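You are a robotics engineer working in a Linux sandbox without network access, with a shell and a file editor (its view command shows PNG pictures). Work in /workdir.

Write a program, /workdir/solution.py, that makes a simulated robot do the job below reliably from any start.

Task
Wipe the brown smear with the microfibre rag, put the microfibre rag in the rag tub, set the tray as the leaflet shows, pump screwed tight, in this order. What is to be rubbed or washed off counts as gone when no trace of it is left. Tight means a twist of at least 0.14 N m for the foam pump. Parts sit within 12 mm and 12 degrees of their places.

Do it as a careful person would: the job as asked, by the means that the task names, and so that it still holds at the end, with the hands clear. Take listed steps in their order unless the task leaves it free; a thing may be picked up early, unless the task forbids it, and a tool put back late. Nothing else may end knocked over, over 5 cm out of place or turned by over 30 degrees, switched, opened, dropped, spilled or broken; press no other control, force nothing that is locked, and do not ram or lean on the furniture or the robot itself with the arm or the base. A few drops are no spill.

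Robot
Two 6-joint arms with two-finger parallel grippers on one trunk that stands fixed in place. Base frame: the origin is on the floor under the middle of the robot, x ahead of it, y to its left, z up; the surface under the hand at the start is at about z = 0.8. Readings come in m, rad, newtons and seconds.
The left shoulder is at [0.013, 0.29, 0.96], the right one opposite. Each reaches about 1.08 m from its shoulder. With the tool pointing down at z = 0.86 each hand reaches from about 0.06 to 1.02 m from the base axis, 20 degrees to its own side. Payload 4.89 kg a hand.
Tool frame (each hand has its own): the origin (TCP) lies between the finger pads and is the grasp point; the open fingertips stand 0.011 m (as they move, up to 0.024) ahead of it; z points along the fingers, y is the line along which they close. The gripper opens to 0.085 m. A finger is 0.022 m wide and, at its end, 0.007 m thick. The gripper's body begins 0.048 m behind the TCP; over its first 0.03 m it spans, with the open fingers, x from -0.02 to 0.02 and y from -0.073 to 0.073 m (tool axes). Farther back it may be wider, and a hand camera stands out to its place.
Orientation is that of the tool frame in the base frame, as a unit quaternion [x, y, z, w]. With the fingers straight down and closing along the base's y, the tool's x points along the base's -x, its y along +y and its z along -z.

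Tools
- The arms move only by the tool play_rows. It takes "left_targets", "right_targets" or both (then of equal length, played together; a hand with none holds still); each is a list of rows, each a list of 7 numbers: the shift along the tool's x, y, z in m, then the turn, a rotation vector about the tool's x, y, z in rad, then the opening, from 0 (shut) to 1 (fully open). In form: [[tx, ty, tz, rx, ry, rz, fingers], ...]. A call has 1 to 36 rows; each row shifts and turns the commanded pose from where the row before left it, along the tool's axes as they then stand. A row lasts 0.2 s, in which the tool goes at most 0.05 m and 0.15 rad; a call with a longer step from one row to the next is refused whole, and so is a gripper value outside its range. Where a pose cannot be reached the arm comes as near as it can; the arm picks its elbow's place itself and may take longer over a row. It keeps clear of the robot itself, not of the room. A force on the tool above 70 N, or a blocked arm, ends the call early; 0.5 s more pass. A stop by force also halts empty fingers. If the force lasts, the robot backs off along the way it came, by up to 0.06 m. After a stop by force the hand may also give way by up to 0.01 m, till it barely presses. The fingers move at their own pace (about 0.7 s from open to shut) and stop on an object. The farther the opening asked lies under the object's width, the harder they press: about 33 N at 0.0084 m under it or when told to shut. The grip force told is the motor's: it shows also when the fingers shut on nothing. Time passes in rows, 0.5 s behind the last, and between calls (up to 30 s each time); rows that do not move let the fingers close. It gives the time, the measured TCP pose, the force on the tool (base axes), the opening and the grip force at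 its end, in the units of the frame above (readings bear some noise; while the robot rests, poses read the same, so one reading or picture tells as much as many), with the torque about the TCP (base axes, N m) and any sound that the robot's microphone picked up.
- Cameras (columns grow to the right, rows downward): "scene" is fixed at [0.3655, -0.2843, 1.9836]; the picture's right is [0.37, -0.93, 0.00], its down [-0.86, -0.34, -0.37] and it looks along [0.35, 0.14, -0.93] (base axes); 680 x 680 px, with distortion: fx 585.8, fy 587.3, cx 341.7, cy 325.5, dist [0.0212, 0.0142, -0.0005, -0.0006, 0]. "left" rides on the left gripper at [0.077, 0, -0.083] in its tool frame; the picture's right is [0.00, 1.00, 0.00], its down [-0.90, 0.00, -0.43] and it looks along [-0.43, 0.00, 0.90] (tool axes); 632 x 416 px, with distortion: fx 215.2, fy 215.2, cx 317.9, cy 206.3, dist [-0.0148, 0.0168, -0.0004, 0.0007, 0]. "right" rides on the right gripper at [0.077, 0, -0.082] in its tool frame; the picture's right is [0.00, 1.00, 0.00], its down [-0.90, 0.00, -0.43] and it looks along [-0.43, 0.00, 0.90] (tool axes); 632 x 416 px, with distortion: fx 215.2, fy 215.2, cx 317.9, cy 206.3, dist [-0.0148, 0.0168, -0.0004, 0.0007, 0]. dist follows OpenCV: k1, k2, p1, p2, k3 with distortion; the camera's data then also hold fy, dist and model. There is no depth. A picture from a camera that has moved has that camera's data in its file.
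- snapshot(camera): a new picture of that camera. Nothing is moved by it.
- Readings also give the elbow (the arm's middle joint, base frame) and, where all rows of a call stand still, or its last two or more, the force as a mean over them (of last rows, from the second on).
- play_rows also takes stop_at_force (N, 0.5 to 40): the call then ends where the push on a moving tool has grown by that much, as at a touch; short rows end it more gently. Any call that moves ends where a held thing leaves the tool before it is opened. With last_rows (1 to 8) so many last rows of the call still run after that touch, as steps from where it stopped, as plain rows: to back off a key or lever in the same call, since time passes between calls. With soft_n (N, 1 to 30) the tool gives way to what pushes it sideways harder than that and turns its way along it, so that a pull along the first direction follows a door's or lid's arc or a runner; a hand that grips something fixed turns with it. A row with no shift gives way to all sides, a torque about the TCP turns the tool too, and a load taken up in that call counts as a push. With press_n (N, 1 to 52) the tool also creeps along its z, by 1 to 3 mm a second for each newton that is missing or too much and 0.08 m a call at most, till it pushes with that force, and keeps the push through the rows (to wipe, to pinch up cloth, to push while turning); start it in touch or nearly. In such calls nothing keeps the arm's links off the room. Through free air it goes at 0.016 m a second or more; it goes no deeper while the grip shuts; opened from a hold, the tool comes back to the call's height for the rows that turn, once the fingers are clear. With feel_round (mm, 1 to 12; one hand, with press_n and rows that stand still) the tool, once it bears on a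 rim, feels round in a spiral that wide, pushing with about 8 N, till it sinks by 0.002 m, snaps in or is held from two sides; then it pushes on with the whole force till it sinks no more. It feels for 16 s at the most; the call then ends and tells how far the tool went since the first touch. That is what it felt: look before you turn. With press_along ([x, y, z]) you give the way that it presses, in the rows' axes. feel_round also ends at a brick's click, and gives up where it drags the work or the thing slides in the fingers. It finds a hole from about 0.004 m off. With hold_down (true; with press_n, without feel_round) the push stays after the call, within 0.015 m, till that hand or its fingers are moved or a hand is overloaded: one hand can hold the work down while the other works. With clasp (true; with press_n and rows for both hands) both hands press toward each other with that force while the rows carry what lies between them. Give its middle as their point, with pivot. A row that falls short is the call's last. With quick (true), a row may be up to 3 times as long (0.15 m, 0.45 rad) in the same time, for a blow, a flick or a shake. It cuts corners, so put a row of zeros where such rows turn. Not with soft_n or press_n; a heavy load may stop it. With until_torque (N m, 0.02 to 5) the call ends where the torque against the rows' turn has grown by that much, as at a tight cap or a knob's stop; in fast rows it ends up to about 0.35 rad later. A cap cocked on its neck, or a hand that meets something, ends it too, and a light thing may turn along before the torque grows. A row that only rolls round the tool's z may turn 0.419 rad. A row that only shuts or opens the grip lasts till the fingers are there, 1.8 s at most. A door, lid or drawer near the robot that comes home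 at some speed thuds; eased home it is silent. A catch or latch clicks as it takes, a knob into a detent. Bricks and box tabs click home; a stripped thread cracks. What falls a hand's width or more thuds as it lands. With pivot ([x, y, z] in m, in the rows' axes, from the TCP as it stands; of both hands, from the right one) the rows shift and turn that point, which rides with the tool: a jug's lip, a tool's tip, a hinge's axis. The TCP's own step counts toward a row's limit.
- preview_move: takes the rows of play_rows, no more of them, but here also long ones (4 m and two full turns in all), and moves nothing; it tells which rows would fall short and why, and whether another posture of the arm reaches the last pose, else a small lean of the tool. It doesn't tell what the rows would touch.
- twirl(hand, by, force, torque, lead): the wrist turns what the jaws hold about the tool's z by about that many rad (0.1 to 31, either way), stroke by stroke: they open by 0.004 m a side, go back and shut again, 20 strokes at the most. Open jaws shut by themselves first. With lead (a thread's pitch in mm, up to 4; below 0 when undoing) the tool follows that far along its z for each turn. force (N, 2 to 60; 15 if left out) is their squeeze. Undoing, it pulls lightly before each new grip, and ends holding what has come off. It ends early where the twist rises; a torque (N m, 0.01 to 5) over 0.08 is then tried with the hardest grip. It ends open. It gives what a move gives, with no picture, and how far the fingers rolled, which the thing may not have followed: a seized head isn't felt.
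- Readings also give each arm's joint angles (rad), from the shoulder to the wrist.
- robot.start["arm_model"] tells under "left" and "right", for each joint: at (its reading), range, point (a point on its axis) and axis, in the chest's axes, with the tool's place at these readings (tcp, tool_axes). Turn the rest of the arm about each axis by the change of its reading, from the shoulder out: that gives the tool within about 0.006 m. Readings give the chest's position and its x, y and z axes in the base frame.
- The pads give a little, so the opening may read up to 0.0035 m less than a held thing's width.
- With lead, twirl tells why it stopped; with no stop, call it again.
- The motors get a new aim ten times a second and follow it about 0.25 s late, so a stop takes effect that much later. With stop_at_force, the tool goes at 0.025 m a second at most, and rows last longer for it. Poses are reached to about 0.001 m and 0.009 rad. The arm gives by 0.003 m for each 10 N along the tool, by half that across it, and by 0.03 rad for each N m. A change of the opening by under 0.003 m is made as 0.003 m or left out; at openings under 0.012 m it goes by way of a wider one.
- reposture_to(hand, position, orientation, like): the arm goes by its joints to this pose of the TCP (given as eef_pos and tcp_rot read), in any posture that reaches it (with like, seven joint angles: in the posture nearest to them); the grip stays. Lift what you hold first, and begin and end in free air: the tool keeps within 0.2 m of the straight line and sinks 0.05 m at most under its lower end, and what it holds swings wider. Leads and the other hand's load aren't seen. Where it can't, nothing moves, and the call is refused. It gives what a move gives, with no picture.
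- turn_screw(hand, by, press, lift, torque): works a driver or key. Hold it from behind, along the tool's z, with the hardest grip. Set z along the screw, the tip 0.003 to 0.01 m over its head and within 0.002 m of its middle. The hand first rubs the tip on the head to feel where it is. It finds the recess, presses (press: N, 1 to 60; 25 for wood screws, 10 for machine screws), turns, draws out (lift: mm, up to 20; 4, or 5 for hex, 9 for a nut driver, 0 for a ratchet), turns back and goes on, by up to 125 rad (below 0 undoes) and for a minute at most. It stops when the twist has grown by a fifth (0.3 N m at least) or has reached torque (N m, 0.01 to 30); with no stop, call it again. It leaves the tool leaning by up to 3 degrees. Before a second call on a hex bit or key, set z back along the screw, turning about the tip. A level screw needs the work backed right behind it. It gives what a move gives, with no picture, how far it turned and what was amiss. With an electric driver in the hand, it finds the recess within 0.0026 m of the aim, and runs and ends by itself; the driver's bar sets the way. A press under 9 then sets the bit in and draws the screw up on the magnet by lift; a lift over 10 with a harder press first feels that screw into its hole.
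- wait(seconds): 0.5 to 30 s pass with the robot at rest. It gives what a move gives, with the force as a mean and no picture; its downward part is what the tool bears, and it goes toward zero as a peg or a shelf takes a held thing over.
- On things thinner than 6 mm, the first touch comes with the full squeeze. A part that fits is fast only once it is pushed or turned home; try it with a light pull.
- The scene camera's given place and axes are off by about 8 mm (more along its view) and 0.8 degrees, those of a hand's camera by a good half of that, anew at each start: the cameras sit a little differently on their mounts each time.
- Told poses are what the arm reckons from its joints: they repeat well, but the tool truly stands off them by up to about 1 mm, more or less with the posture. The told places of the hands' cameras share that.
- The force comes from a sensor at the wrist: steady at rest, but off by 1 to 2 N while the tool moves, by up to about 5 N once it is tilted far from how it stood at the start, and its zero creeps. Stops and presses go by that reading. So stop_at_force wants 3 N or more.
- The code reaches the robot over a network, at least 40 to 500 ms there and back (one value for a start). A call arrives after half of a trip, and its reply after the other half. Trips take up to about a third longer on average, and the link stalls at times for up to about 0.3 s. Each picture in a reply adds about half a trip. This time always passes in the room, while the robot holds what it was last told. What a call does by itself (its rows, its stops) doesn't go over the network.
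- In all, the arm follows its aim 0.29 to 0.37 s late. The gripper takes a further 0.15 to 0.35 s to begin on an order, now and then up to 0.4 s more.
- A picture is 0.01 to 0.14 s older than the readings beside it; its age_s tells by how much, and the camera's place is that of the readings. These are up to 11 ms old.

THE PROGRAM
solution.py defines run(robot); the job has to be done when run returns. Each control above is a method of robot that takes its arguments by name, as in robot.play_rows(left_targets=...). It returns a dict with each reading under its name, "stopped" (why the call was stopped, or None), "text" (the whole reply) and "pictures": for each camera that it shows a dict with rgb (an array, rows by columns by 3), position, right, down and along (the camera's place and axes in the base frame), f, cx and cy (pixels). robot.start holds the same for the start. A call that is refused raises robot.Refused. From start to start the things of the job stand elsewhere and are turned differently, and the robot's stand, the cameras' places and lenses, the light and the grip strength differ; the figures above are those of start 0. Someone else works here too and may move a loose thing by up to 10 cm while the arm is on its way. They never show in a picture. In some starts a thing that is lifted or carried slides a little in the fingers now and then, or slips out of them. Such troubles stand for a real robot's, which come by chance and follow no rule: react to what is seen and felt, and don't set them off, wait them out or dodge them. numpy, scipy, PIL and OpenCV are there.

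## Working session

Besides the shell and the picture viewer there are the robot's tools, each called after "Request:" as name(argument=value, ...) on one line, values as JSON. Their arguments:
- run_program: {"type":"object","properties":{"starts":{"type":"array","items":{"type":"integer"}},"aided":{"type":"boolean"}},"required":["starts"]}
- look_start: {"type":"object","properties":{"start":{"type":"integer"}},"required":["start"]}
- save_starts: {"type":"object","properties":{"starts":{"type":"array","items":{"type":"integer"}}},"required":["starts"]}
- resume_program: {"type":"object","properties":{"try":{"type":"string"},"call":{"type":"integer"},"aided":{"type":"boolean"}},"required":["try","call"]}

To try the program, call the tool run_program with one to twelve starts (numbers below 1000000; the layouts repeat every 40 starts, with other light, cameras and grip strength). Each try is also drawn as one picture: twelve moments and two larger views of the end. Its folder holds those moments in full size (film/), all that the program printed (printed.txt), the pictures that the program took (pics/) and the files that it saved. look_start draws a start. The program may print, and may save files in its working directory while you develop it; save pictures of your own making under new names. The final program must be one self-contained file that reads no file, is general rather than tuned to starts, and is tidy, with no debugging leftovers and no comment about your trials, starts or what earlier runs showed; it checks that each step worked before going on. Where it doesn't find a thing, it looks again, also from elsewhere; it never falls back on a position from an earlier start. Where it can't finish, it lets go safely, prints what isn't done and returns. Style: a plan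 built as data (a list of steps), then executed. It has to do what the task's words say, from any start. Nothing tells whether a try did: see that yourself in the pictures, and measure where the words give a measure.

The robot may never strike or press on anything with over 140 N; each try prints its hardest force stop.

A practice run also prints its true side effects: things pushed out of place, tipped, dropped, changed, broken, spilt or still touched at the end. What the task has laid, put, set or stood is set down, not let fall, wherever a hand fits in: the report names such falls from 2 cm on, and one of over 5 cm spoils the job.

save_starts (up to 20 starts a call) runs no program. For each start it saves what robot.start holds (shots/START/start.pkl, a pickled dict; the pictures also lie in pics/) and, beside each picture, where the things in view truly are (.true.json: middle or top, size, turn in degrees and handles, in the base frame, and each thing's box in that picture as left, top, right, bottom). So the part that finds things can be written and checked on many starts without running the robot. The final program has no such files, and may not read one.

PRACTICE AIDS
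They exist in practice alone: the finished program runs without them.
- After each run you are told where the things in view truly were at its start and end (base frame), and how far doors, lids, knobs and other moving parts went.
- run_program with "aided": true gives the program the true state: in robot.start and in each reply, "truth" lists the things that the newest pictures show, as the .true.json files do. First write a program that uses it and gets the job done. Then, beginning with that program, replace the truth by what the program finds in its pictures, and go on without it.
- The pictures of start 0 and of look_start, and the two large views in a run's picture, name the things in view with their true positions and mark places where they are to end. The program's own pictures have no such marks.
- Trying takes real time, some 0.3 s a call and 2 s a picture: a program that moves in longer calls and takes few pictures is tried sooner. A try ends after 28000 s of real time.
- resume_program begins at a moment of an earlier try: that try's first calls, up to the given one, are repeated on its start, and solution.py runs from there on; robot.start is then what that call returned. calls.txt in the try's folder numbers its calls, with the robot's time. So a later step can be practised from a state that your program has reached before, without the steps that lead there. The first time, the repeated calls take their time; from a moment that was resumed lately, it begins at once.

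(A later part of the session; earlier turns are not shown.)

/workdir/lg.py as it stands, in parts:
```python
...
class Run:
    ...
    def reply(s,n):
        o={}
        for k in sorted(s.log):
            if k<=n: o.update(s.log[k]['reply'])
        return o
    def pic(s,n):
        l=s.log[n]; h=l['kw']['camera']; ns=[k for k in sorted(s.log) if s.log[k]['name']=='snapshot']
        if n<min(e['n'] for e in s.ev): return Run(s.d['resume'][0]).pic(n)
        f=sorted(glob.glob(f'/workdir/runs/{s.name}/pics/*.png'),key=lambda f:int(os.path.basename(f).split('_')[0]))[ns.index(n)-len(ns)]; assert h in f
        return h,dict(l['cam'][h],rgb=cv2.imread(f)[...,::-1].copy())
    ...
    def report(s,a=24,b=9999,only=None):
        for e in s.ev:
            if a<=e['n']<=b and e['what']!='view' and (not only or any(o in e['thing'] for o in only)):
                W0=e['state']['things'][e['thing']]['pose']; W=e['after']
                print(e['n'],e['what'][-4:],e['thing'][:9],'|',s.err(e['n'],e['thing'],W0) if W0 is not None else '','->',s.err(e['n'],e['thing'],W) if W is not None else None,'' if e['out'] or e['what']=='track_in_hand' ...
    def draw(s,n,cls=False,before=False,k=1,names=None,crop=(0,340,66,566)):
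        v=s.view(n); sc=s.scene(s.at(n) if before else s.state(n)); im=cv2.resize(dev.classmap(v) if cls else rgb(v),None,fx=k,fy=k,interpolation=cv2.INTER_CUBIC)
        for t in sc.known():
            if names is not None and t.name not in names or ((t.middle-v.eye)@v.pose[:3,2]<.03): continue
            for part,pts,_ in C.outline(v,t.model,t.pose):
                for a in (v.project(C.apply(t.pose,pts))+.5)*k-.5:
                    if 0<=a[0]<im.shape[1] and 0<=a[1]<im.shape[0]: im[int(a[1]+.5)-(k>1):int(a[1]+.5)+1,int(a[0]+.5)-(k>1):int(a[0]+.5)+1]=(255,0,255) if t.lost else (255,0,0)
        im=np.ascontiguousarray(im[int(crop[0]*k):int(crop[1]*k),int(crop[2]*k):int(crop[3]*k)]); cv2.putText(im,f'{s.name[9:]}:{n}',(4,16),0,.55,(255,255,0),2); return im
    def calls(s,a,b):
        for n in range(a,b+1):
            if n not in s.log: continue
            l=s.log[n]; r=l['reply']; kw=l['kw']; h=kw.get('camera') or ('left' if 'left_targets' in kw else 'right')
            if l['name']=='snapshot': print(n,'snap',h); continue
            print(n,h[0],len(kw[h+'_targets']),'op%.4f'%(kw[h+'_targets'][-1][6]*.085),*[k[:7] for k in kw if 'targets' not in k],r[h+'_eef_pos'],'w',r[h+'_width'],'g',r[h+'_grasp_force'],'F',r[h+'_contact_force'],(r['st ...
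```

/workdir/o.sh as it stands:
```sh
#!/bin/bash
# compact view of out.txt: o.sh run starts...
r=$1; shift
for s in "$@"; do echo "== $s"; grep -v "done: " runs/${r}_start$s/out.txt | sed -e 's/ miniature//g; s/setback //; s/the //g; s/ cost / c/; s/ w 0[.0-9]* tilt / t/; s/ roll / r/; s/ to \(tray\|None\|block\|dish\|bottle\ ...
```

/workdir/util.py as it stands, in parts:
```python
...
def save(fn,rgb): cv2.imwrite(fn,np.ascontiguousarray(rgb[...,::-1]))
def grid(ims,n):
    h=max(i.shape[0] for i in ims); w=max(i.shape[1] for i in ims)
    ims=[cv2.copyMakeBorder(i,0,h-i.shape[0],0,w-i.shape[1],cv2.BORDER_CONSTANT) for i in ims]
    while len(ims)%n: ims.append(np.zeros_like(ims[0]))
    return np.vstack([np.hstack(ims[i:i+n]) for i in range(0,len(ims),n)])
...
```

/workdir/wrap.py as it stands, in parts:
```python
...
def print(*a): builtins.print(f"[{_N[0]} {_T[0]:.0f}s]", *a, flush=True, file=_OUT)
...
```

```bash
cd /workdir && for s in 22 21 39 12 6 27 1 32; do W=9000 ./o.sh 022 $s | sed -e 's/take \(right glass\|left glass\|right cover\|left cover\|dish\|soap\|block\|orange\|blue\|pink\) [^;]*>[a-z][a-z ]*; //g' -e 's/\(\[[0-9]*\] \)\+\[/[/g' | cut -c1-2300; done
```

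```text
== 22
[27] take left glass left c0.13 t0 r-0.2>None; [41] take right cover left c0.14 t0 r0.2>None; [87] take bottle right c0.11 t0 r0.7>tray; [108] take pump right c5.33 t37 r0.9>bottle; [120] pump has caught 0.108 m above its place x4; [128] pump has caught 0.020 m above its place; [130] pump has caught 0.019 m above its place; [132] pump has caught 0.023 m above its place x7; [148] pump has caught 0.024 m above its place; [150] pump has caught 0.023 m above its place; [152] pump has caught 0.024 m above its place x2; [156] pump has caught 0.023 m above its place; [158] (put pump in bottle): bottle is not where it was; [158] (put pump in bottle): no free way for right hand x3; [158] NOT DONE ['put pump in bottle'] real 529 cpu 64
== 21
[26] take left cover left c0.19 t0 r-0.2>None; [86] take bottle right c0.13 t0 r0.1>tray; [106] take pump right c5.46 t13 r-1.4>bottle; [111] (put pump in bottle): pump was not gripped: fingers stand 0.0286 m apart; [119] take pump right c5.50 t13 r-1.4>bottle; [124] (put pump in bottle): pump was not gripped: fingers stand 0.0289 m apart; [132] take pump right c5.41 t13 r-1.4>bottle; [137] (put pump in bottle): pump was not gripped: fingers stand 0.0286 m apart; [145] take pump right c5.41 t14 r-1.3>bottle; [150] (put pump in bottle): pump was not gripped: fingers stand 0.0286 m apart; [150] NOT DONE ['put pump in bottle'] real 556 cpu 85
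== 39
[26] take right cover left c0.25 t0 r-0.2>None; [40] take left cover left c0.16 t0 r-0.2>None; [85] take bottle right c0.16 t0 r0.9>tray; [94] bottle has caught 0.007 m above its place x3; [103] (stand bottle on tray): bottle will not go down into its place; [112] take bottle right c0.03 t0 r-1.5>tray; [132] take dish right c0.17 t0 r1.5>None; [144] (put pump in bottle): there is no way to grip pump x4; [162] NOT DONE ['put pump in bottle'] real 537 cpu 78
== 12
[26] take left glass left c0.15 t0 r-0.0>None; [41] take left cover left c0.15 t0 r0.0>None; [87] take bottle right c0.08 t0 r-0.5>tray; [109] take pump right c1.02 t31 r-1.5>bottle; [120] pump has caught 0.010 m above its place x2; [124] pump has caught 0.011 m above its place x2; [128] pump has caught 0.010 m above its place x2; [132] pump has caught 0.011 m above its place; [134] pump has caught 0.010 m above its place; [136] pump has caught 0.011 m above its place; [140] pump has caught 0.010 m above its place x2; [144] pump has caught 0.011 m above its place; [146] pump has caught 0.010 m above its place; [148] pump has caught 0.009 m above its place; [150] pump has caught 0.010 m above its place x2; [157] pump is 0.143 m from where it was; [170] pump is 0.031 m from where it was; [178] pump is 0.013 m from where it was; [194] pump is 0.012 m from where it was; [199] take pump right c1.86 t30 r1.0>bottle; [250] pump is tight after 9.4 rad, under a twist of 0.59 N m; [319] (put right cover in its place): right cover was not gripped: fingers stand 0.0540 m apart; [320] right cover is 0.090 m from where it was; [389] stand is 0.131 m from where it was; [424] NOT DONE [] real 961 cpu 89
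== 6
[26] take right cover left c0.26 t0 r-0.1>None; [34] STOPPED stopped in row 1 (left hand): held thing left tool; commanded pose is now measured one; [34] (clear smear): right cover has slipped out of fingers; [37] take left cover left c0.15 t0 r-0.0>None; [97] take bottle right c0.10 t0 r1.0>tray; [117] take pump right c1.68 t48 r2.1>bottle; [175] pump is tight after 9.5 rad, under a twist of 0.57 N m; [180] take bottle right c2.67 t40 r-1.2>tray; [355] NOT DONE [] real 883 cpu 67
== 27
[27] take right cover left c0.23 t0 r-0.2>None; [41] take left cover left c0.12 t0 r0.2>None; [88] take bottle right c0.14 t0 r0.8>tray; [108] take pump right c2.20 t33 r1.7>bottle; [167] pump is tight after 9.4 rad, under a twist of 0.30 N m; [270] STOPPED stopped in row 9 (right hand): held thing left tool; commanded pose is now measured one; [270] (put block in its place): block has slipped out of fingers; [273] block is 0.040 m from where it was; [352] NOT DONE [] real 868 cpu 71
== 1
[26] take left glass left c0.14 t0 r-0.2>None; [40] take right cover left c0.16 t0 r-0.5>None; [87] take bottle right c0.17 t0 r-0.5>tray; [108] take pump right c2.09 t7 r-0.2>None; [122] take pump right c1.64 t48 r0.1>bottle; [179] pump is tight after 9.4 rad, under a twist of 0.26 N m; [342] NOT DONE [] real 831 cpu 68
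== 32
[27] take left glass left c0.15 t0 r-0.2>None; [41] take right cover left c0.20 t0 r0.3>None; [86] take bottle right c0.29 t0 r-0.2>tray; [106] take pump right c3.26 t35 r0.7>bottle; [166] pump is tight after 9.5 rad, under a twist of 0.35 N m; [172] take bottle right c2.82 t40 r-1.4>tray; [201] take soap right c2.12 t10 r-0.0>None; [206] stand is 0.112 m from where it was; [236] (put right glass in its place): left hand did not get where it should (None); [295] (put left cover in its place): left cover was not gripped: fingers stand 0.0540 m apart; [296] left cover is 0.058 m from where it was; [296] (put left cover in its place): no free way for left hand x2; [325] block has caught 0.017 m above its place x2; [334] block has caught 0.016 m above its place; [335] (put block in its place): block will not go down into its place; [353] block has caught 0.016 m above its place x3; [362] (put block in its place): block will not go down into its place; [387] right glass is 0.055 m from where it was; [469] right cover is 0.022 m from where it was; [479] right glass is 0.029 m from where it was; [481] right cover is 0.020 m from where it was; [483] (check tray): right glass is nowhere to be seen; [485] right cover is 0.125 m from where it was; [489] stand is 0.096 m from where it was; [501] stand is 0.018 m from where it was; [514] right glass is 0.024 m from where it was; [516] stand is 0.052 m from where it was; [528] (check tray): right glass is nowhere to be seen; [532] stand is 0.021 m from where it was; [537] right cover is 0.097 m from where it was; [585] stand is 0.036 m from where it was; [585] (check tray): right glass is nowhere to be seen; [603] right cover is 0.090 m from where it was; [621] Traceback (most recent call last):;   File "solution.py", line 2219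, in run;     if not carry_out(job, step):;            ~~~~~~~~~^^^^^^^^^^^;   File "solution.py", line 2130, in carry_out;     step.action(job, *step.arguments);     ~~~~~~~~~~~^^^^^^^^^^^^^^^^^^^^^^;   File "solution.py", line 2088, in check_tray;     self.seat(name);     ~~~~~~~~~^^^^^^;   File "solution.py", line 1973, in seat;     self.bring(thing, goal);     ~~~~~~~~~~^^^^^^^^^^^^^;   File "solution.py", line 1659, in bring;     self.find(needed);     ~~~~~~~~~^^^^^^^^;   File "solution.py", lin
```

```bash
cd /workdir && cat > t15.py <<'EOF'
from lg import *
np.set_printoptions(precision=3,suppress=True)
def tr(R,n,name):
    t=[t for t in R.reply(n).get('truth') or [] if name in t['name']]; return t and (t[0]['centre'],t[0].get('tilt'),t[0]['yaw'])
R=Run('022_start22'); R.calls(108,134); R.report(105,200,['pump','bottle'])
ns=[n for n in R.log if R.log[n]['name']=='snapshot' and 107<n<200]; print(ns)
for n in ns: print(n,tr(R,n,'pump'),tr(R,n,'bottle'))
ims=[R.draw(n,names=['pump','bottle'],crop=(60,400,136,496)) for n in ns[:4]]
R=Run('022_start12'); R.calls(116,124);R.calls(150,157); R.report(105,215,['pump','bottle'])
ns=[n for n in R.log if R.log[n]['name']=='snapshot' and 108<n<200]; print(ns)
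for n in ns[:7]: print(n,tr(R,n,'pump'),tr(R,n,'bottle'))
ims+=[R.draw(n,names=['pump','bottle'],crop=(60,400,136,496)) for n in ns[:8]]
save('v/a.png',grid(ims,4))
EOF
OMP_NUM_THREADS=1 python t15.py | cut -c1-150
```

```text
108 snap right
109 r 3 op0.0574 [0.7218, -0.2369, 0.8918] w 0.058 g 0.1 F [-1.0, -0.4, 1.0] 
110 r 14 op0.0574 stop_at [0.7521, -0.2624, 0.8393] w 0.058 g 0.0 F [-0.6, -0.8, 1.5] 
111 r 1 op0.0194 [0.7521, -0.2624, 0.8392] w 0.0317 g 20.9 F [-0.6, -0.7, 1.5] 
112 r 3 op0.0194 [0.7524, -0.2625, 0.8789] w 0.0317 g 21.2 F [0.0, -0.8, 0.6] 
113 snap right
114 r 13 op0.0194 [0.6553, -0.1915, 0.8798] w 0.0317 g 20.6 F [0.0, -0.9, 0.8] 
115 r 13 op0.0194 [0.7934, -0.0493, 1.1132] w 0.0317 g 20.8 F [-0.3, 2.9, 1.1] 
116 snap right
117 r 1 op0.0194 [0.7945, -0.0487, 1.1122] w 0.0317 g 21.1 F [-0.1, 3.2, 1.6] 
118 snap right
119 r 3 op0.0194 [0.7942, -0.049, 1.0969] w 0.0317 g 21.3 F [-0.1, 3.2, 1.7] 
120 r 30 op0.0194 stop_at [0.7944, -0.0487, 1.0922] w 0.0317 g 20.9 F [0.0, 3.5, 2.5] stopped in row 4 (right hand): the force on the tool changed by 
121 r 3 op0.0194 [0.7957, -0.0483, 1.0965] w 0.0317 g 20.5 F [0.0, 3.0, 0.9] 
122 r 31 op0.0194 stop_at [0.7957, -0.0483, 1.0919] w 0.0317 g 21.0 F [-0.2, 3.3, 2.6] stopped in row 3 (right hand): the force on the tool changed by
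123 r 3 op0.0194 [0.7921, -0.0497, 1.0973] w 0.0317 g 20.7 F [0.2, 2.8, 1.4] 
124 r 31 op0.0194 stop_at [0.7917, -0.049, 1.0921] w 0.0317 g 20.5 F [-0.1, 3.2, 2.8] stopped in row 3 (right hand): the force on the tool changed by 
125 r 3 op0.0194 [0.7948, -0.0467, 1.0966] w 0.0317 g 20.9 F [0.0, 3.3, 1.0] 
126 r 31 op0.0194 stop_at [0.7948, -0.0466, 1.0922] w 0.0317 g 20.6 F [0.3, 3.3, 2.4] stopped in row 3 (right hand): the force on the tool changed by 
127 r 3 op0.0194 [0.794, -0.0506, 1.0974] w 0.0317 g 20.5 F [0.2, 3.5, 0.6] 
128 r 31 op0.0194 stop_at [0.7944, -0.0503, 1.004] w 0.0317 g 20.2 F [0.1, 2.6, 1.6] stopped in row 25 (right hand): the force on the tool changed by 
129 r 3 op0.0194 [0.7961, -0.0469, 1.0087] w 0.0317 g 20.8 F [0.1, 2.4, 1.1] 
130 r 20 op0.0194 stop_at [0.7955, -0.0473, 1.0027] w 0.0317 g 20.4 F [-0.1, 3.3, 1.2] stopped in row 6 (right hand): the force on the tool changed by
131 r 3 op0.0194 [0.7922, -0.0497, 1.0075] w 0.0312 g 20.4 F [0.4, 3.3, 1.0] 
132 r 19 op0.0194 stop_at [0.7921, -0.0497, 1.0074] w 0.0296 g 18.2 F [0.3, 3.6, 2.6] stopped in row 3 (right hand): the force on the tool changed by 
133 r 3 op0.0194 [0.7961, -0.0508, 1.0123] w 0.0296 g 17.9 F [-0.3, 3.4, 1.3] 
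134 r 21 op0.0194 stop_at [0.7959, -0.0506, 1.0075] w 0.0296 g 18.3 F [-0.3, 3.6, 2.8] stopped in row 5 (right hand): the force on the tool changed by
105 rack pump | 5.0,1.0,-8.2 168d lean95/99 -> 5.0,1.0,-8.2 168d lean95/99 LOST
105 cate pump | 5.0,1.0,-8.2 168d lean95/99 -> 5.2,1.9,-6.0 166d lean97/99 
108 rack pump | 5.2,1.9,-6.0 166d lean97/99 -> 5.3,1.0,-6.0 166d lean97/99 
113 hand pump | 5.1,1.6,-6.2 166d lean97/99 -> -7.2,-1.7,-6.4 171d lean95/99 
116 hand pump | -7.5,2.9,4.0 32d -> -3.3,2.5,4.0 0d 
116 rack bottle | -0.3,-1.6,0.5 8d -> 0.2,-1.5,0.5 8d 
118 hand pump | -3.0,2.7,3.9 0d -> -3.0,2.6,3.5 0d 
118 rack bottle | 0.2,-1.5,0.5 8d -> 0.1,-0.9,0.5 8d 
138 hand pump | -5.8,23.7,1.3 3d -> -5.8,23.7,1.3 3d 
138 rack bottle | 0.1,-1.9,0.5 7d -> 0.2,-1.4,0.5 7d 
158 rack bottle | 0.2,-0.4,0.5 7d -> 0.2,-0.4,0.5 7d LOST
158 hand pump | -6.3,27.0,0.3 3d -> -0.7,5.0,-4.6 20d lean20/0 
158 rack bottle | 0.2,-0.4,0.5 7d -> 0.2,-0.4,0.5 7d LOST
[108, 113, 116, 118, 138, 158]
108 ([0.81, -0.318, 0.835], 99, 46.0) ([0.788, -0.025, 0.866], 0, -92.0)
113 ([0.811, -0.319, 0.875], 99, 48.0) ([0.788, -0.025, 0.866], 0, -92.0)
116 ([0.791, -0.037, 1.033], 4, 8.0) ([0.788, -0.025, 0.866], 0, -92.0)
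118 ([0.792, -0.037, 1.032], 4, 6.0) ([0.788, -0.025, 0.866], 0, -92.0)
138 ([0.794, -0.057, 1.035], 21, 3.0) ([0.788, -0.024, 0.866], 0, -91.0)
158 ([0.794, -0.06, 1.036], 24, 3.0) ([0.788, -0.025, 0.866], 0, -91.0)
116 snap right
117 r 3 op0.0246 [0.7175, -0.0383, 1.0852] w 0.0367 g 43.8 F [1.2, -1.4, 0.1] 
118 snap right
119 r 3 op0.0246 [0.7179, -0.0383, 1.0698] w 0.0367 g 43.5 F [0.8, -0.9, 0.3] 
120 r 30 op0.0246 stop_at [0.7183, -0.0383, 0.9674] w 0.0367 g 44.2 F [1.5, -1.0, 1.3] stopped in row 27 (right hand): the force on the tool changed b
121 r 3 op0.0246 [0.7189, -0.0375, 0.9721] w 0.0367 g 43.7 F [1.2, -1.6, 0.8] 
122 r 15 op0.0246 stop_at [0.7197, -0.0375, 0.9673] w 0.0367 g 43.8 F [1.4, -1.4, 1.2] stopped in row 6 (right hand): the force on the tool changed by
123 r 3 op0.0246 [0.7155, -0.0386, 0.972] w 0.0367 g 43.3 F [0.9, -1.1, -0.1] 
124 r 15 op0.0246 stop_at [0.7156, -0.0386, 0.9678] w 0.0367 g 43.9 F [1.9, -1.7, 1.0] stopped in row 5 (right hand): the force on the tool changed by
150 r 15 op0.0246 stop_at [0.7196, -0.0363, 0.9666] w 0.0367 g 43.8 F [1.9, -1.1, 1.2] stopped in row 5 (right hand): the force on the tool changed by
151 r 4 op0.0246 [0.7156, -0.0408, 0.9714] w 0.0367 g 43.6 F [1.7, -1.1, 0.4] 
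152 r 15 op0.0246 stop_at [0.7159, -0.0399, 0.9671] w 0.0367 g 43.4 F [1.4, -1.2, 1.1] stopped in row 5 (right hand): the force on the tool changed by
153 r 3 op0.0246 [0.7186, -0.0404, 0.9718] w 0.0367 g 43.7 F [1.3, -1.4, 0.4] 
154 r 15 op0.0246 stop_at [0.7195, -0.0407, 0.9657] w 0.0367 g 43.6 F [1.3, -0.9, 0.9] stopped in row 6 (right hand): the force on the tool changed by
155 r 1 op0.0627 [0.7192, -0.0399, 0.9656] w 0.0632 g 0.1 F [0.9, -0.8, 0.5] 
156 r 4 op0.0627 [0.6954, -0.0008, 1.0372] w 0.0632 g 0.0 F [0.9, -1.0, 0.3] 
157 snap right
105 rack pump | -6.7,-4.7,3.3 14d lean12/0 -> -6.7,-4.7,3.3 14d lean12/0 LOST
105 cate pump | -6.7,-4.7,3.3 14d lean12/0 -> -2.0,-3.1,8.8 7d lean5/0 
107 rack pump | -2.0,-3.1,8.8 7d lean5/0 -> -4.3,4.7,8.8 6d lean5/0 
107 rack pump | -4.3,4.7,8.8 6d lean5/0 -> -3.8,4.9,8.8 6d lean5/0 
109 rack pump | -3.8,4.9,8.8 6d lean5/0 -> -4.5,5.1,8.8 5d lean5/0 
114 hand pump | -1.9,6.3,8.0 6d lean5/0 -> -1.9,6.3,8.0 6d lean5/0 
116 hand pump | -3.8,4.6,8.6 1d -> -4.7,6.0,-8.6 4d lean3/0 
116 rack bottle | -0.6,0.8,0.5 2d -> -0.6,0.8,0.5 2d 
118 hand pump | -4.4,5.7,-9.3 1d -> -4.9,5.5,-9.3 3d 
118 rack bottle | -0.6,0.8,0.5 2d -> -0.6,0.8,0.5 2d 
138 hand pump | -6.2,6.9,-10.1 3d -> -6.2,6.9,-10.1 3d 
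138 rack bottle | 1.4,-0.2,0.5 1d -> 1.4,-0.2,0.5 1d 
157 rack pump | -54.0,77.9,81.6 70d lean0/70 -> 6.9,-9.0,-14.5 10d lean78/70 LOST
159 rack pump | 6.9,-9.0,-14.5 10d lean78/70 -> 6.9,-9.0,-14.5 10d lean78/70 LOST
161 rack pump | 6.9,-9.0,-14.5 10d lean78/70 -> 6.9,-9.0,-14.5 10d lean78/70 LOST
163 rack pump | 6.9,-9.0,-14.5 10d lean78/70 -> 6.9,-9.0,-14.5 10d lean78/70 LOST
163 cate pump | 6.9,-9.0,-14.5 10d lean78/70 -> 12.4,-3.2,-7.2 85d lean78/70 LOST
165 cate pump | 12.4,-3.2,-7.2 85d lean78/70 -> 6.7,-9.1,-14.5 10d lean78/70 LOST
167 rack pump | 6.7,-9.1,-14.5 10d lean78/70 -> 6.7,-9.1,-14.5 10d lean78/70 LOST
167 cate pump | 6.7,-9.1,-14.5 10d lean78/70 -> -8.2,18.7,-14.4 15d lean78/70 
170 rack pump | -8.2,18.7,-14.4 15d lean78/70 -> 7.1,-4.6,0.6 156d lean78/70 LOST
173 rack pump | 7.1,-4.6,0.6 156d lean78/70 -> 7.1,-4.6,0.6 156d lean78/70 LOST
176 rack pump | 7.1,-4.6,0.6 156d lean78/70 -> 7.1,-4.6,0.6 156d lean78/70 LOST
176 cate pump | 7.1,-4.6,0.6 156d lean78/70 -> 5.6,-4.6,0.5 150d lean78/70 
178 rack pump | 5.6,-4.6,0.5 150d lean78/70 -> 1.8,2.8,-12.8 36d lean78/70 LOST
180 rack pump | 1.8,2.8,-12.8 36d lean78/70 -> 1.8,2.8,-12.8 36d lean78/70 LOST
182 rack pump | 1.8,2.8,-12.8 36d lean78/70 -> 1.8,2.8,-12.8 36d lean78/70 LOST
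184 rack pump | 1.8,2.8,-12.8 36d lean78/70 -> 1.8,2.8,-12.8 36d lean78/70 LOST
184 cate pump | 1.8,2.8,-12.8 36d lean78/70 -> -6.2,0.5,1.0 159d lean78/70 LOST
186 cate pump | -6.2,0.5,1.0 159d lean78/70 -> -1.8,-0.3,-14.3 9d lean78/70 LOST
188 rack pump | -1.8,-0.3,-14.3 9d lean78/70 -> -1.8,-0.3,-14.3 9d lean78/70 LOST
188 cate pump | -1.8,-0.3,-14.3 9d lean78/70 -> -6.4,17.8,-14.4 15d lean78/70 
194 rack pump | -6.4,17.8,-14.4 15d lean78/70 -> -6.4,6.8,-13.7 26d lean78/70 LOST
197 rack pump | -6.4,6.8,-13.7 26d lean78/70 -> -6.4,6.8,-13.7 26d lean78/70 LOST
197 cate pump | -6.4,6.8,-13.7 26d lean78/70 -> -10.1,7.9,4.5 174d lean79/70 
199 rack pump | -10.1,7.9,4.5 174d lean79/70 -> -7.6,7.3,4.5 175d lean79/70 
204 hand pump | -7.1,8.1,4.2 175d lean79/70 -> -6.1,4.1,-11.2 11d lean79/70 
207 hand pump | 7.4,-7.4,-8.4 13d -> 7.4,-7.0,-8.3 13d 
207 rack bottle | 4.4,-2.2,0.5 0d -> 2.6,-1.7,0.5 0d 
212 rack pump | 2.4,-3.9,-2.5 12d -> 2.5,-4.3,-2.5 12d 
214 rack bottle | 2.6,-1.7,0.5 1d -> 0.6,0.6,0.5 1d 
[109, 114, 116, 118, 138, 157, 159, 161, 163, 165, 167, 170, 173, 176, 178, 180, 182, 184, 186, 188, 191, 194, 197, 199]
109 ([0.792, -0.252, 0.893], 6, 27.0) ([0.722, -0.046, 0.866], 0, -89.0)
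114 ([0.79, -0.253, 0.933], 5, 29.0) ([0.722, -0.046, 0.866], 0, -89.0)
116 ([0.731, -0.056, 1.029], 5, 45.0) ([0.722, -0.046, 0.866], 0, -89.0)
118 ([0.731, -0.057, 1.045], 7, 45.0) ([0.722, -0.046, 0.866], 0, -89.0)
138 ([0.732, -0.057, 1.047], 12, 47.0) ([0.72, -0.045, 0.866], 0, -90.0)
157 ([0.781, -0.129, 0.826], 70, 41.0) ([0.718, -0.044, 0.866], 0, -91.0)
159 ([0.781, -0.129, 0.826], 70, 41.0) ([0.718, -0.044, 0.866], 0, -91.0)
```

View /workdir/v/a.png

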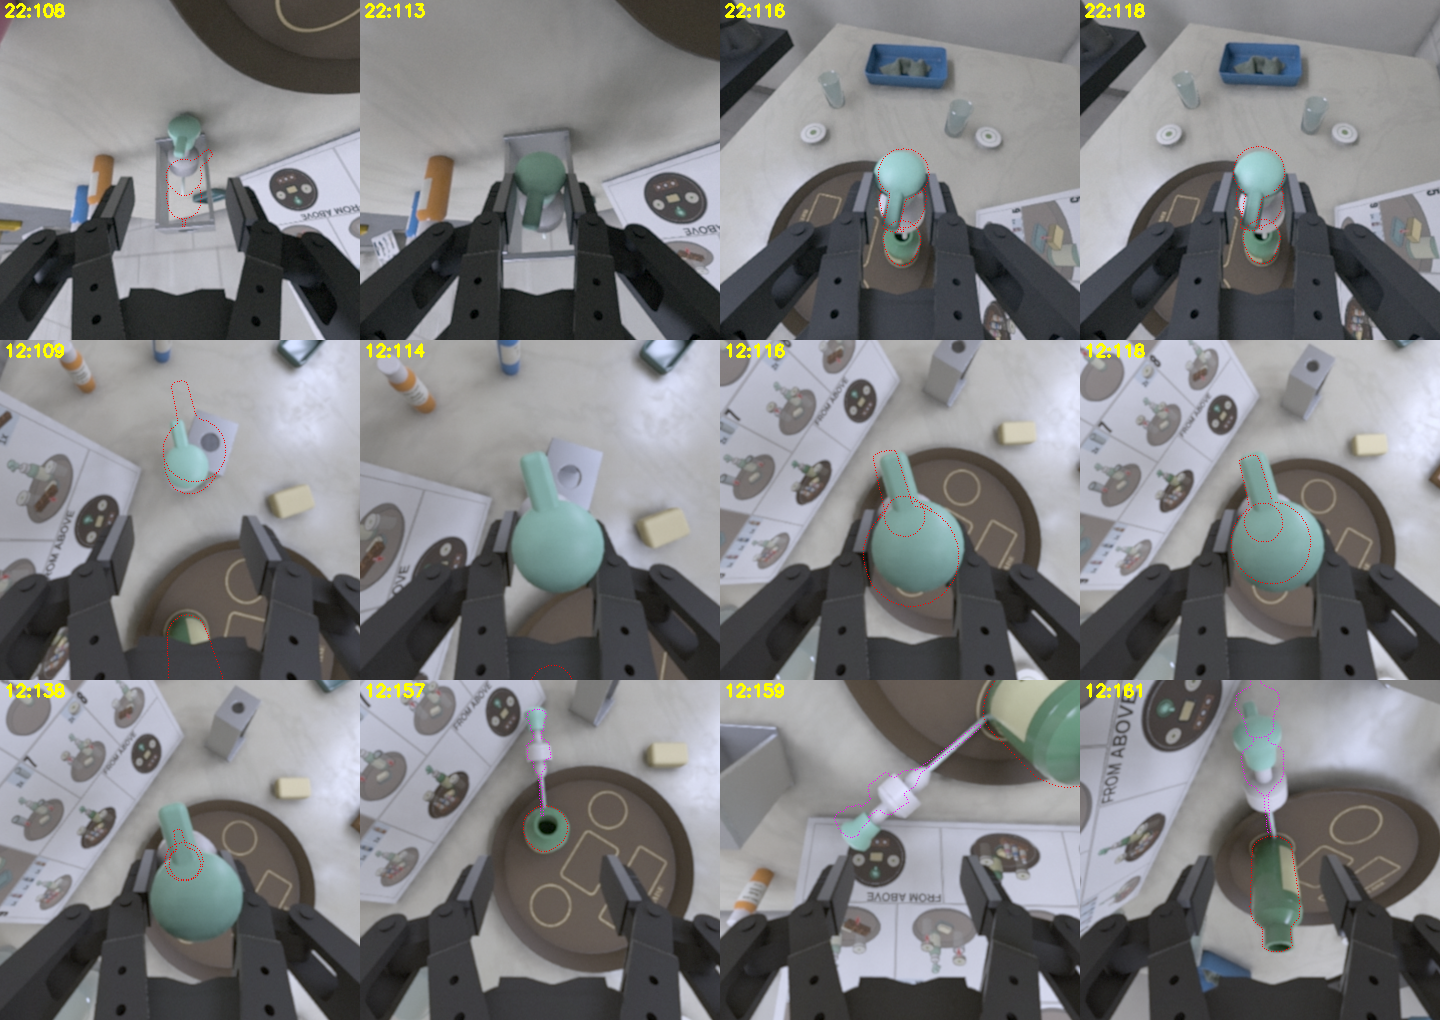

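```bash
cd /workdir; wc -l src/*; cat src/a_geometry.py src/b_models.py
```

```text
    91 src/a_geometry.py
   194 src/b_models.py
   151 src/c_views.py
   285 src/d_fitting.py
   141 src/e_arms.py
   281 src/f_scene.py
   319 src/g_planning.py
   248 src/h_skills.py
   434 src/i_job.py
  2144 total
"""Wipe the smear, put the rag in its tub and set the guest tray as the leaflet shows.

Every thing is known by a model made of convex parts. The hand cameras find the models by
colour and fix them by their outlines; grasps and paths are sampled and checked against the
same models. Poses are 4x4 matrices in the base frame, often in batches.
"""
from collections import namedtuple

import cv2
import numpy as np
from scipy.spatial import ConvexHull
from scipy.spatial.distance import cdist
from scipy.spatial.transform import Rotation

HANDS = ("left", "right")
COUNTER = 0.8
UP = np.array([0.0, 0.0, 1.0])
RANDOM = np.random.default_rng(1)


# ------------------------------------------------------------------ geometry

def pose(at=(0.0, 0.0, 0.0), turn=(0.0, 0.0, 0.0)):
    """Poses from positions and rotation vectors."""
    at, turn = np.broadcast_arrays(np.asarray(at, float), np.asarray(turn, float))
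    out = np.zeros(at.shape[:-1] + (4, 4))
    matrices = Rotation.from_rotvec(turn.reshape(-1, 3).copy()).as_matrix()
    out[..., :3, :3] = matrices.reshape(at.shape + (3,))
    out[..., :3, 3] = at
    out[..., 3, 3] = 1.0
    return out


def shift(x=0.0, y=0.0, z=0.0):
    return pose(np.stack(np.broadcast_arrays(x, y, z), -1))


def spin(axis, angle):
    """Poses that turn by `angle` about the axis "x", "y" or "z"."""
    return pose(turn=np.multiply.outer(angle, np.eye(3)["xyz".index(axis)]))


def inverse(poses):
    return np.linalg.inv(poses)


def apply(poses, points):
    return points @ np.swapaxes(poses[..., :3, :3], -1, -2) + poses[..., None, :3, 3]


def norm(vectors):
    return np.sqrt(np.sum(np.square(vectors), axis=-1))


def turn_of(poses):
    return Rotation.from_matrix(poses[..., :3, :3]).as_rotvec()


def heading(vector):
    return np.arctan2(vector[..., 1], vector[..., 0])


def wrap(angle, period=2 * np.pi):
    return (angle + period / 2) % period - period / 2


def lean(poses):
    """The angle between the poses' z and the vertical."""
    return np.arccos(np.clip(poses[..., 2, 2], -1.0, 1.0))


def nudged(start, steps, about):
    """`start` shifted by steps[:3] and turned by steps[3:] about one of its own points."""
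    steps = np.asarray(steps, float)
    centre = start[..., :3, :3] @ about + start[..., :3, 3]
    return pose(centre + steps[..., :3], steps[..., 3:]) @ pose(-centre) @ start


def between(start, end, shares):
    """Poses on the straight way from one pose to another."""
    shares = np.asarray(shares, float)[:, None]
    return nudged(start, shares * np.r_[end[:3, 3] - start[:3, 3], turn_of(end @ inverse(start))],
                  np.zeros(3))


def directions(count):
    """Unit vectors spread evenly over the sphere."""
    k = np.arange(count) + 0.5
    z = 1 - 2 * k / count
    flat = np.sqrt(1 - z * z)
    return np.stack([flat * np.cos(2.399963 * k), flat * np.sin(2.399963 * k), z], -1)


# ------------------------------------------------------------------ models

class Part:
    """A convex solid: a rectangle of half sides `core`, grown by the radii of a profile (z, r).

    The role is "solid", "bulk" (solid, but without a clear outline), "patch" (printed on a
    face) or "line" (a thin printed outline). A solid with a `wall` is hollow along its z.
    """

    def __init__(self, paints, profile, core=(0.0, 0.0), at=None, role="solid", wall=0.0):
        self.paints, self.role, self.wall = tuple(paints.split()), role, wall
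        self.flat = role in ("patch", "line")
        at = np.eye(4) if at is None else at
        heights, radii = np.array(profile, float).T
        self.core, self.radius = np.array(core, float), radii.max()
        self.middle = at @ shift(z=(heights.min() + heights.max()) / 2)
        self.half_height = np.ptp(heights) / 2
        count = 4 * int(1 + 45 * np.sqrt(self.radius))
        angle = (np.arange(count) + 0.5) * 2 * np.pi / count
        ring = np.stack([np.cos(angle), np.sin(angle)], -1) / (1 - (np.pi / count) ** 2 / 3)
        self.corners = apply(at, np.vstack(
            [np.c_[np.sign(ring) * self.core + r * ring, np.full(count, z)] for z, r in profile]))
        self.hull = ConvexHull(self.corners)
        self.planes = np.unique(self.hull.equations.round(6), axis=0)

    def holds(self, points):
        return np.max(points @ self.planes[:, :3].T + self.planes[:, 3], axis=1) < 2e-5

    def distance(self, points):
        """How far the points lie outside the part, taken at its greatest radius throughout."""
        local = np.abs((points - self.middle[:3, 3]) @ self.middle[:3, :3])
        x, y = (local[:, :2] - self.core).T
        side = np.hypot(x.clip(0), y.clip(0)) + np.maximum(x, y).clip(max=0) - self.radius
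        if self.wall:
            side = np.maximum(side, -side - self.wall)
        end = local[:, 2] - self.half_height
        return np.hypot(side.clip(0), end.clip(0)) + np.maximum(side, end).clip(max=0)

    def screens(self, eye, points, depth, margin=3e-4):
        """Whether the sight lines to the points, drawn out `depth` times, pass through the part."""
        height = self.planes[:, :3] @ eye + self.planes[:, 3] - margin
        rate = (points - eye) @ self.planes[:, :3].T
        cut = -height / np.where(np.abs(rate) < 1e-9, 1e-9, rate)
        return np.where(rate < 0, cut, 0.0).max(1) < np.where(rate >= 0, cut, np.inf).min(1).clip(max=depth)

    def samples(self, count):
        """Points spread over the surface, and their normals."""
        triangles, normals = self.corners[self.hull.simplices], self.hull.equations[:, :3]
        order = np.argsort(normals[:, 2].round(1) * 100 + heading(normals))
        areas = np.cumsum(norm(np.cross(triangles[:, 1] - triangles[:, 0], triangles[:, 2] - triangles[:, 0]))[order])
        chosen = order[np.searchsorted(areas, (np.arange(count) + 0.5) / count * areas[-1])]
        return np.einsum("nk,nkj->nj", RANDOM.dirichlet(np.ones(3), count), triangles[chosen]), normals[chosen]


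def box(paints, low, high, at=None, role="solid"):
    low, high = np.array(low), np.array(high)
    at = (np.eye(4) if at is None else at) @ shift(*(low + high)[:2] / 2)
    return Part(paints, [(low[2], 4e-4), (high[2], 4e-4)], (high - low)[:2] / 2 - 4e-4, at, role)


def patch(paints, z, radius, x=0.0, y=0.0, core=(0.0, 0.0), role="patch"):
    return Part(paints, [(z - 1e-4, radius), (z + 1e-4, radius)], core, shift(x, y), role)


class Model:
    """A kind of thing, with its origin under its middle and its z up.

    `key` is the paint that gives it away, `symmetry` the number of turns about z in which it
    looks the same (0 for a round thing), and `rests` the ways it can lie other than upright.
    Its front is its -x side; a `label` (radius, lower edge, upper edge) is wrapped round that.
    """

    def __init__(self, key, parts, symmetry=0, rests=(), label=None, count=220):
        self.key, self.parts, self.symmetry, self.label = key, parts, symmetry, label
        self.solids = [part for part in parts if not part.flat]
        self.corners = np.vstack([part.corners for part in self.solids])
        self.corners = self.corners[ConvexHull(self.corners).vertices]
        self.centre = (self.corners.min(0) + self.corners.max(0)) / 2
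        self.reach = norm(self.corners - self.centre).max()
        self.height = self.corners[:, 2].max()
        self.rests = np.array([self.grounded(rest, 0.0) for rest in (np.eye(4), *rests)])
        painted = [part for part in parts if part.role != "line"]
        self.coats = sorted({part.paints for part in painted})
        shares = np.array([part.hull.area for part in painted]) ** 0.6
        samples = []
        for k, part in enumerate(painted):
            points, normals = part.samples(int(count * shares[k] / shares.sum()) + 2)
            keep = normals @ part.middle[:3, 2] > (0.5 if part.flat else -2)
            for other in painted[k + 1:] if part.flat else painted:
                keep &= ~other.holds(points) | (other is part)
            if label and "label" not in part.paints:
                keep &= (points[:, 2] < label[1]) | (points[:, 2] > label[2])
            samples.append((points[keep], normals[keep], np.full(keep.sum(), self.coats.index(part.paints))))
        self.points, self.normals, self.coat_of = (np.concatenate(column) for column in zip(*samples))
        self.halo_normals = directions(160)
        heights = self.halo_normals @ self.corners.T
        extremes = self.corners[heights.argmax(1)]
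        blend = np.exp((heights - heights.max(1, keepdims=True)) / (0.25 * self.reach))
        rims = blend @ self.corners / blend.sum(1, keepdims=True)
        self.halo = rims + (heights.max(1) + 0.006 - np.sum(rims * self.halo_normals, 1))[:, None] * self.halo_normals
        self.shell = np.vstack([np.unique(extremes[::2], axis=0), self.points[::len(self.points) // 40 + 1]])

    def lowest(self, poses):
        return (poses[..., 2, :3] @ self.corners.T).min(-1) + poses[..., 2, 3]

    def grounded(self, poses, level):
        """The poses raised or lowered till the thing touches the height `level`."""
        return shift(z=level - self.lowest(poses)) @ poses

    def middle(self, poses):
        return poses[..., :3, :3] @ self.centre + poses[..., :3, 3]

    def alike(self, where):
        """The poses in which the thing would look as it does in this one."""
        return where @ spin("z", np.linspace(0, 2 * np.pi, self.symmetry or 24, endpoint=False))

    def error(self, where, goal):
        """The distance and the angle by which a pose misses a goal, leaving symmetry aside."""
        turns = turn_of(inverse(self.alike(goal)) @ where)
        angle = norm(turns).min() if self.symmetry else lean(inverse(goal) @ where)
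        return norm(self.middle(where) - self.middle(goal)), angle


LYING = spin("y", np.pi / 2)
HOLE_PITCH, HOLE_FLOOR, TRAY_FLOOR, DISH_FLOOR = 0.04, 0.005, 0.004, 0.004
LABEL_SPAN, NOZZLE_SPAN, NOZZLE_HEIGHT = np.radians(112), np.radians(9), 0.158
BOTTLE_MARK, GLASS_MARK, BLOCK_MARK = (.0848, 0.0), (.0176, .089), (-.0794, 0.0)
SMEAR_OUTLINE = np.array([(.025, .084), (.045, .045), (.048, -.005), (.028, -.06), (-.015, -.087),
                          (-.043, -.08), (-.052, -.045), (-.04, .01), (-.012, .058)])


def miniature(paint):
    return Model(paint, [Part(paint, [(0, .0125), (.002, .0134), (.06, .0134), (.065, .0105)]),
                         Part("white card", [(.066, .01), (.082, .01)])],
                 symmetry=1, rests=[LYING], label=(.0135, .025, .057), count=200)


MODELS = {
    "tray": Model("brown", [
        Part("brown hole", [(0, .145), (.022, .1536)], wall=.015),
        Part("brown hole", [(0, .14), (TRAY_FLOOR, .14)], role="bulk"),
        patch("gold", TRAY_FLOOR, .0302, *BOTTLE_MARK, role="line"),
        patch("gold", TRAY_FLOOR, .0302, *GLASS_MARK, role="line"),
        patch("gold", TRAY_FLOOR, .0302, GLASS_MARK[0], -GLASS_MARK[1], role="line"),
        patch("gold", TRAY_FLOOR, .004, core=(.0268, .0385), role="line"),
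        patch("gold", TRAY_FLOOR, .004, *BLOCK_MARK, core=(.0202, .0612), role="line")], symmetry=1, count=400),
    "tub": Model("blue", [
        Part("blue", [(0, .008), (.044, .015)], (.099, .059), wall=.007),
        Part("blue", [(0, .008), (.004, .008)], (.099, .059), role="bulk")], symmetry=2, count=400),
    "leaflet": Model("white", [
        box("white", (0, -.211, 0), (.003, .211, .309), spin("y", 0.515)),
        box("white card steel counter", (.006, -.211, 0), (.19, .211, .002), role="bulk"),
        box("white card steel counter", (0, -.211, 0), (.002, .211, .268), shift(.188) @ spin("y", -0.13), "bulk")],
        symmetry=1, count=900),
    "stand": Model("steel", [box("steel white card murk", low, high) for low, high in (
        ((-.0245, -.0275, .099), (.0245, .0275, .102)), ((-.0245, -.0275, 0), (.0245, -.0245, .102)),
        ((-.0245, .0245, 0), (.0245, .0275, .102)), ((-.0295, -.0295, 0), (.0295, .0295, .003)))], symmetry=2),
    "bottle": Model("green", [
        Part("green label", [(0, .0247), (.003, .027), (.087, .027), (.0964, .0246), (.1056, .015)]),
        Part("green", [(.1056, .0141), (.1245, .0141)], wall=.003)],
        symmetry=1, rests=[LYING], label=(.027, .016, .078)),
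    "pump": Model("mint", [
        Part("tube glass", [(0, .0022), (.07, .0022)]),
        Part("white card", [(.069, .004), (.078, .009), (.093, .009)]),
        Part("white card", [(.093, .0183), (.1145, .0183), (.119, .012)]),
        Part("white card", [(.119, .0063), (.137, .0063)]),
        Part("mint", [(.137, .0103), (.151, .0115)]),
        Part("mint", [(.151, .0115), (.157, .0157), (.162, .0145), (.165, .009)]),
        Part("mint", [(-.0345, .004), (-.01, .005)], at=shift(z=NOZZLE_HEIGHT) @ LYING)],
        symmetry=1, rests=[spin("y", np.radians(-78)), spin("x", np.radians(93)), spin("x", np.radians(-93))]),
    "dish": Model("teal", [
        Part("teal", [(0, .006), (.014, .009), (.016, .008)], (.0185, .03), wall=.004),
        Part("teal", [(0, .005), (DISH_FLOOR, .005)], (.0185, .03), role="bulk")], symmetry=2, count=300),
    "soap": Model("yellow", [
        Part("yellow", [(0, .0015), (.0013, .0045), (.0045, .0058), (.017, .0058), (.0205, .0045), (.0218, .0015)],
             (.013, .024))], symmetry=2, rests=[LYING], count=140),
    "glass": Model("glass", [Part("glass murk tube", [(0, .0223), (.085, .0258)], wall=.003)], rests=[spin("y", 1.53)]),
    "cover": Model("leaf", [
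        Part("card white", [(0, .029), (.016, .029)], role="bulk"),
        patch("card white", .016, .029), patch("leaf", .0162, .0079),
        patch("leaf", .0162, .0177, role="line")]),
    "block": Model("wood", [box("wood", (-.021, -.0625, 0), (.021, .0625, .024))]
                   + [patch("hole wood brown black", .024, .0142, y=k * HOLE_PITCH) for k in (-1, 0, 1)],
                   symmetry=2, rests=[LYING], count=300),
    "orange": miniature("orange"), "blue": miniature("blue"), "pink": miniature("pink"),
}
OPEN_PADS = Model("black", [
    Part("black steel murk", profile, core, shift(z=z) @ spin("x", side * np.pi / 2), role)
    for side in (-1, 1) for profile, core, z, role in (
        ([(.0426, .005), (.0496, .005)], (.006, .015), -.0094, "solid"),
        ([(.047, .001), (.06, .001)], (.012, .02), -.012, "bulk"),
        ([(.04, .001), (.06, .001)], (.014, .01), -.033, "bulk"))], count=8)
```

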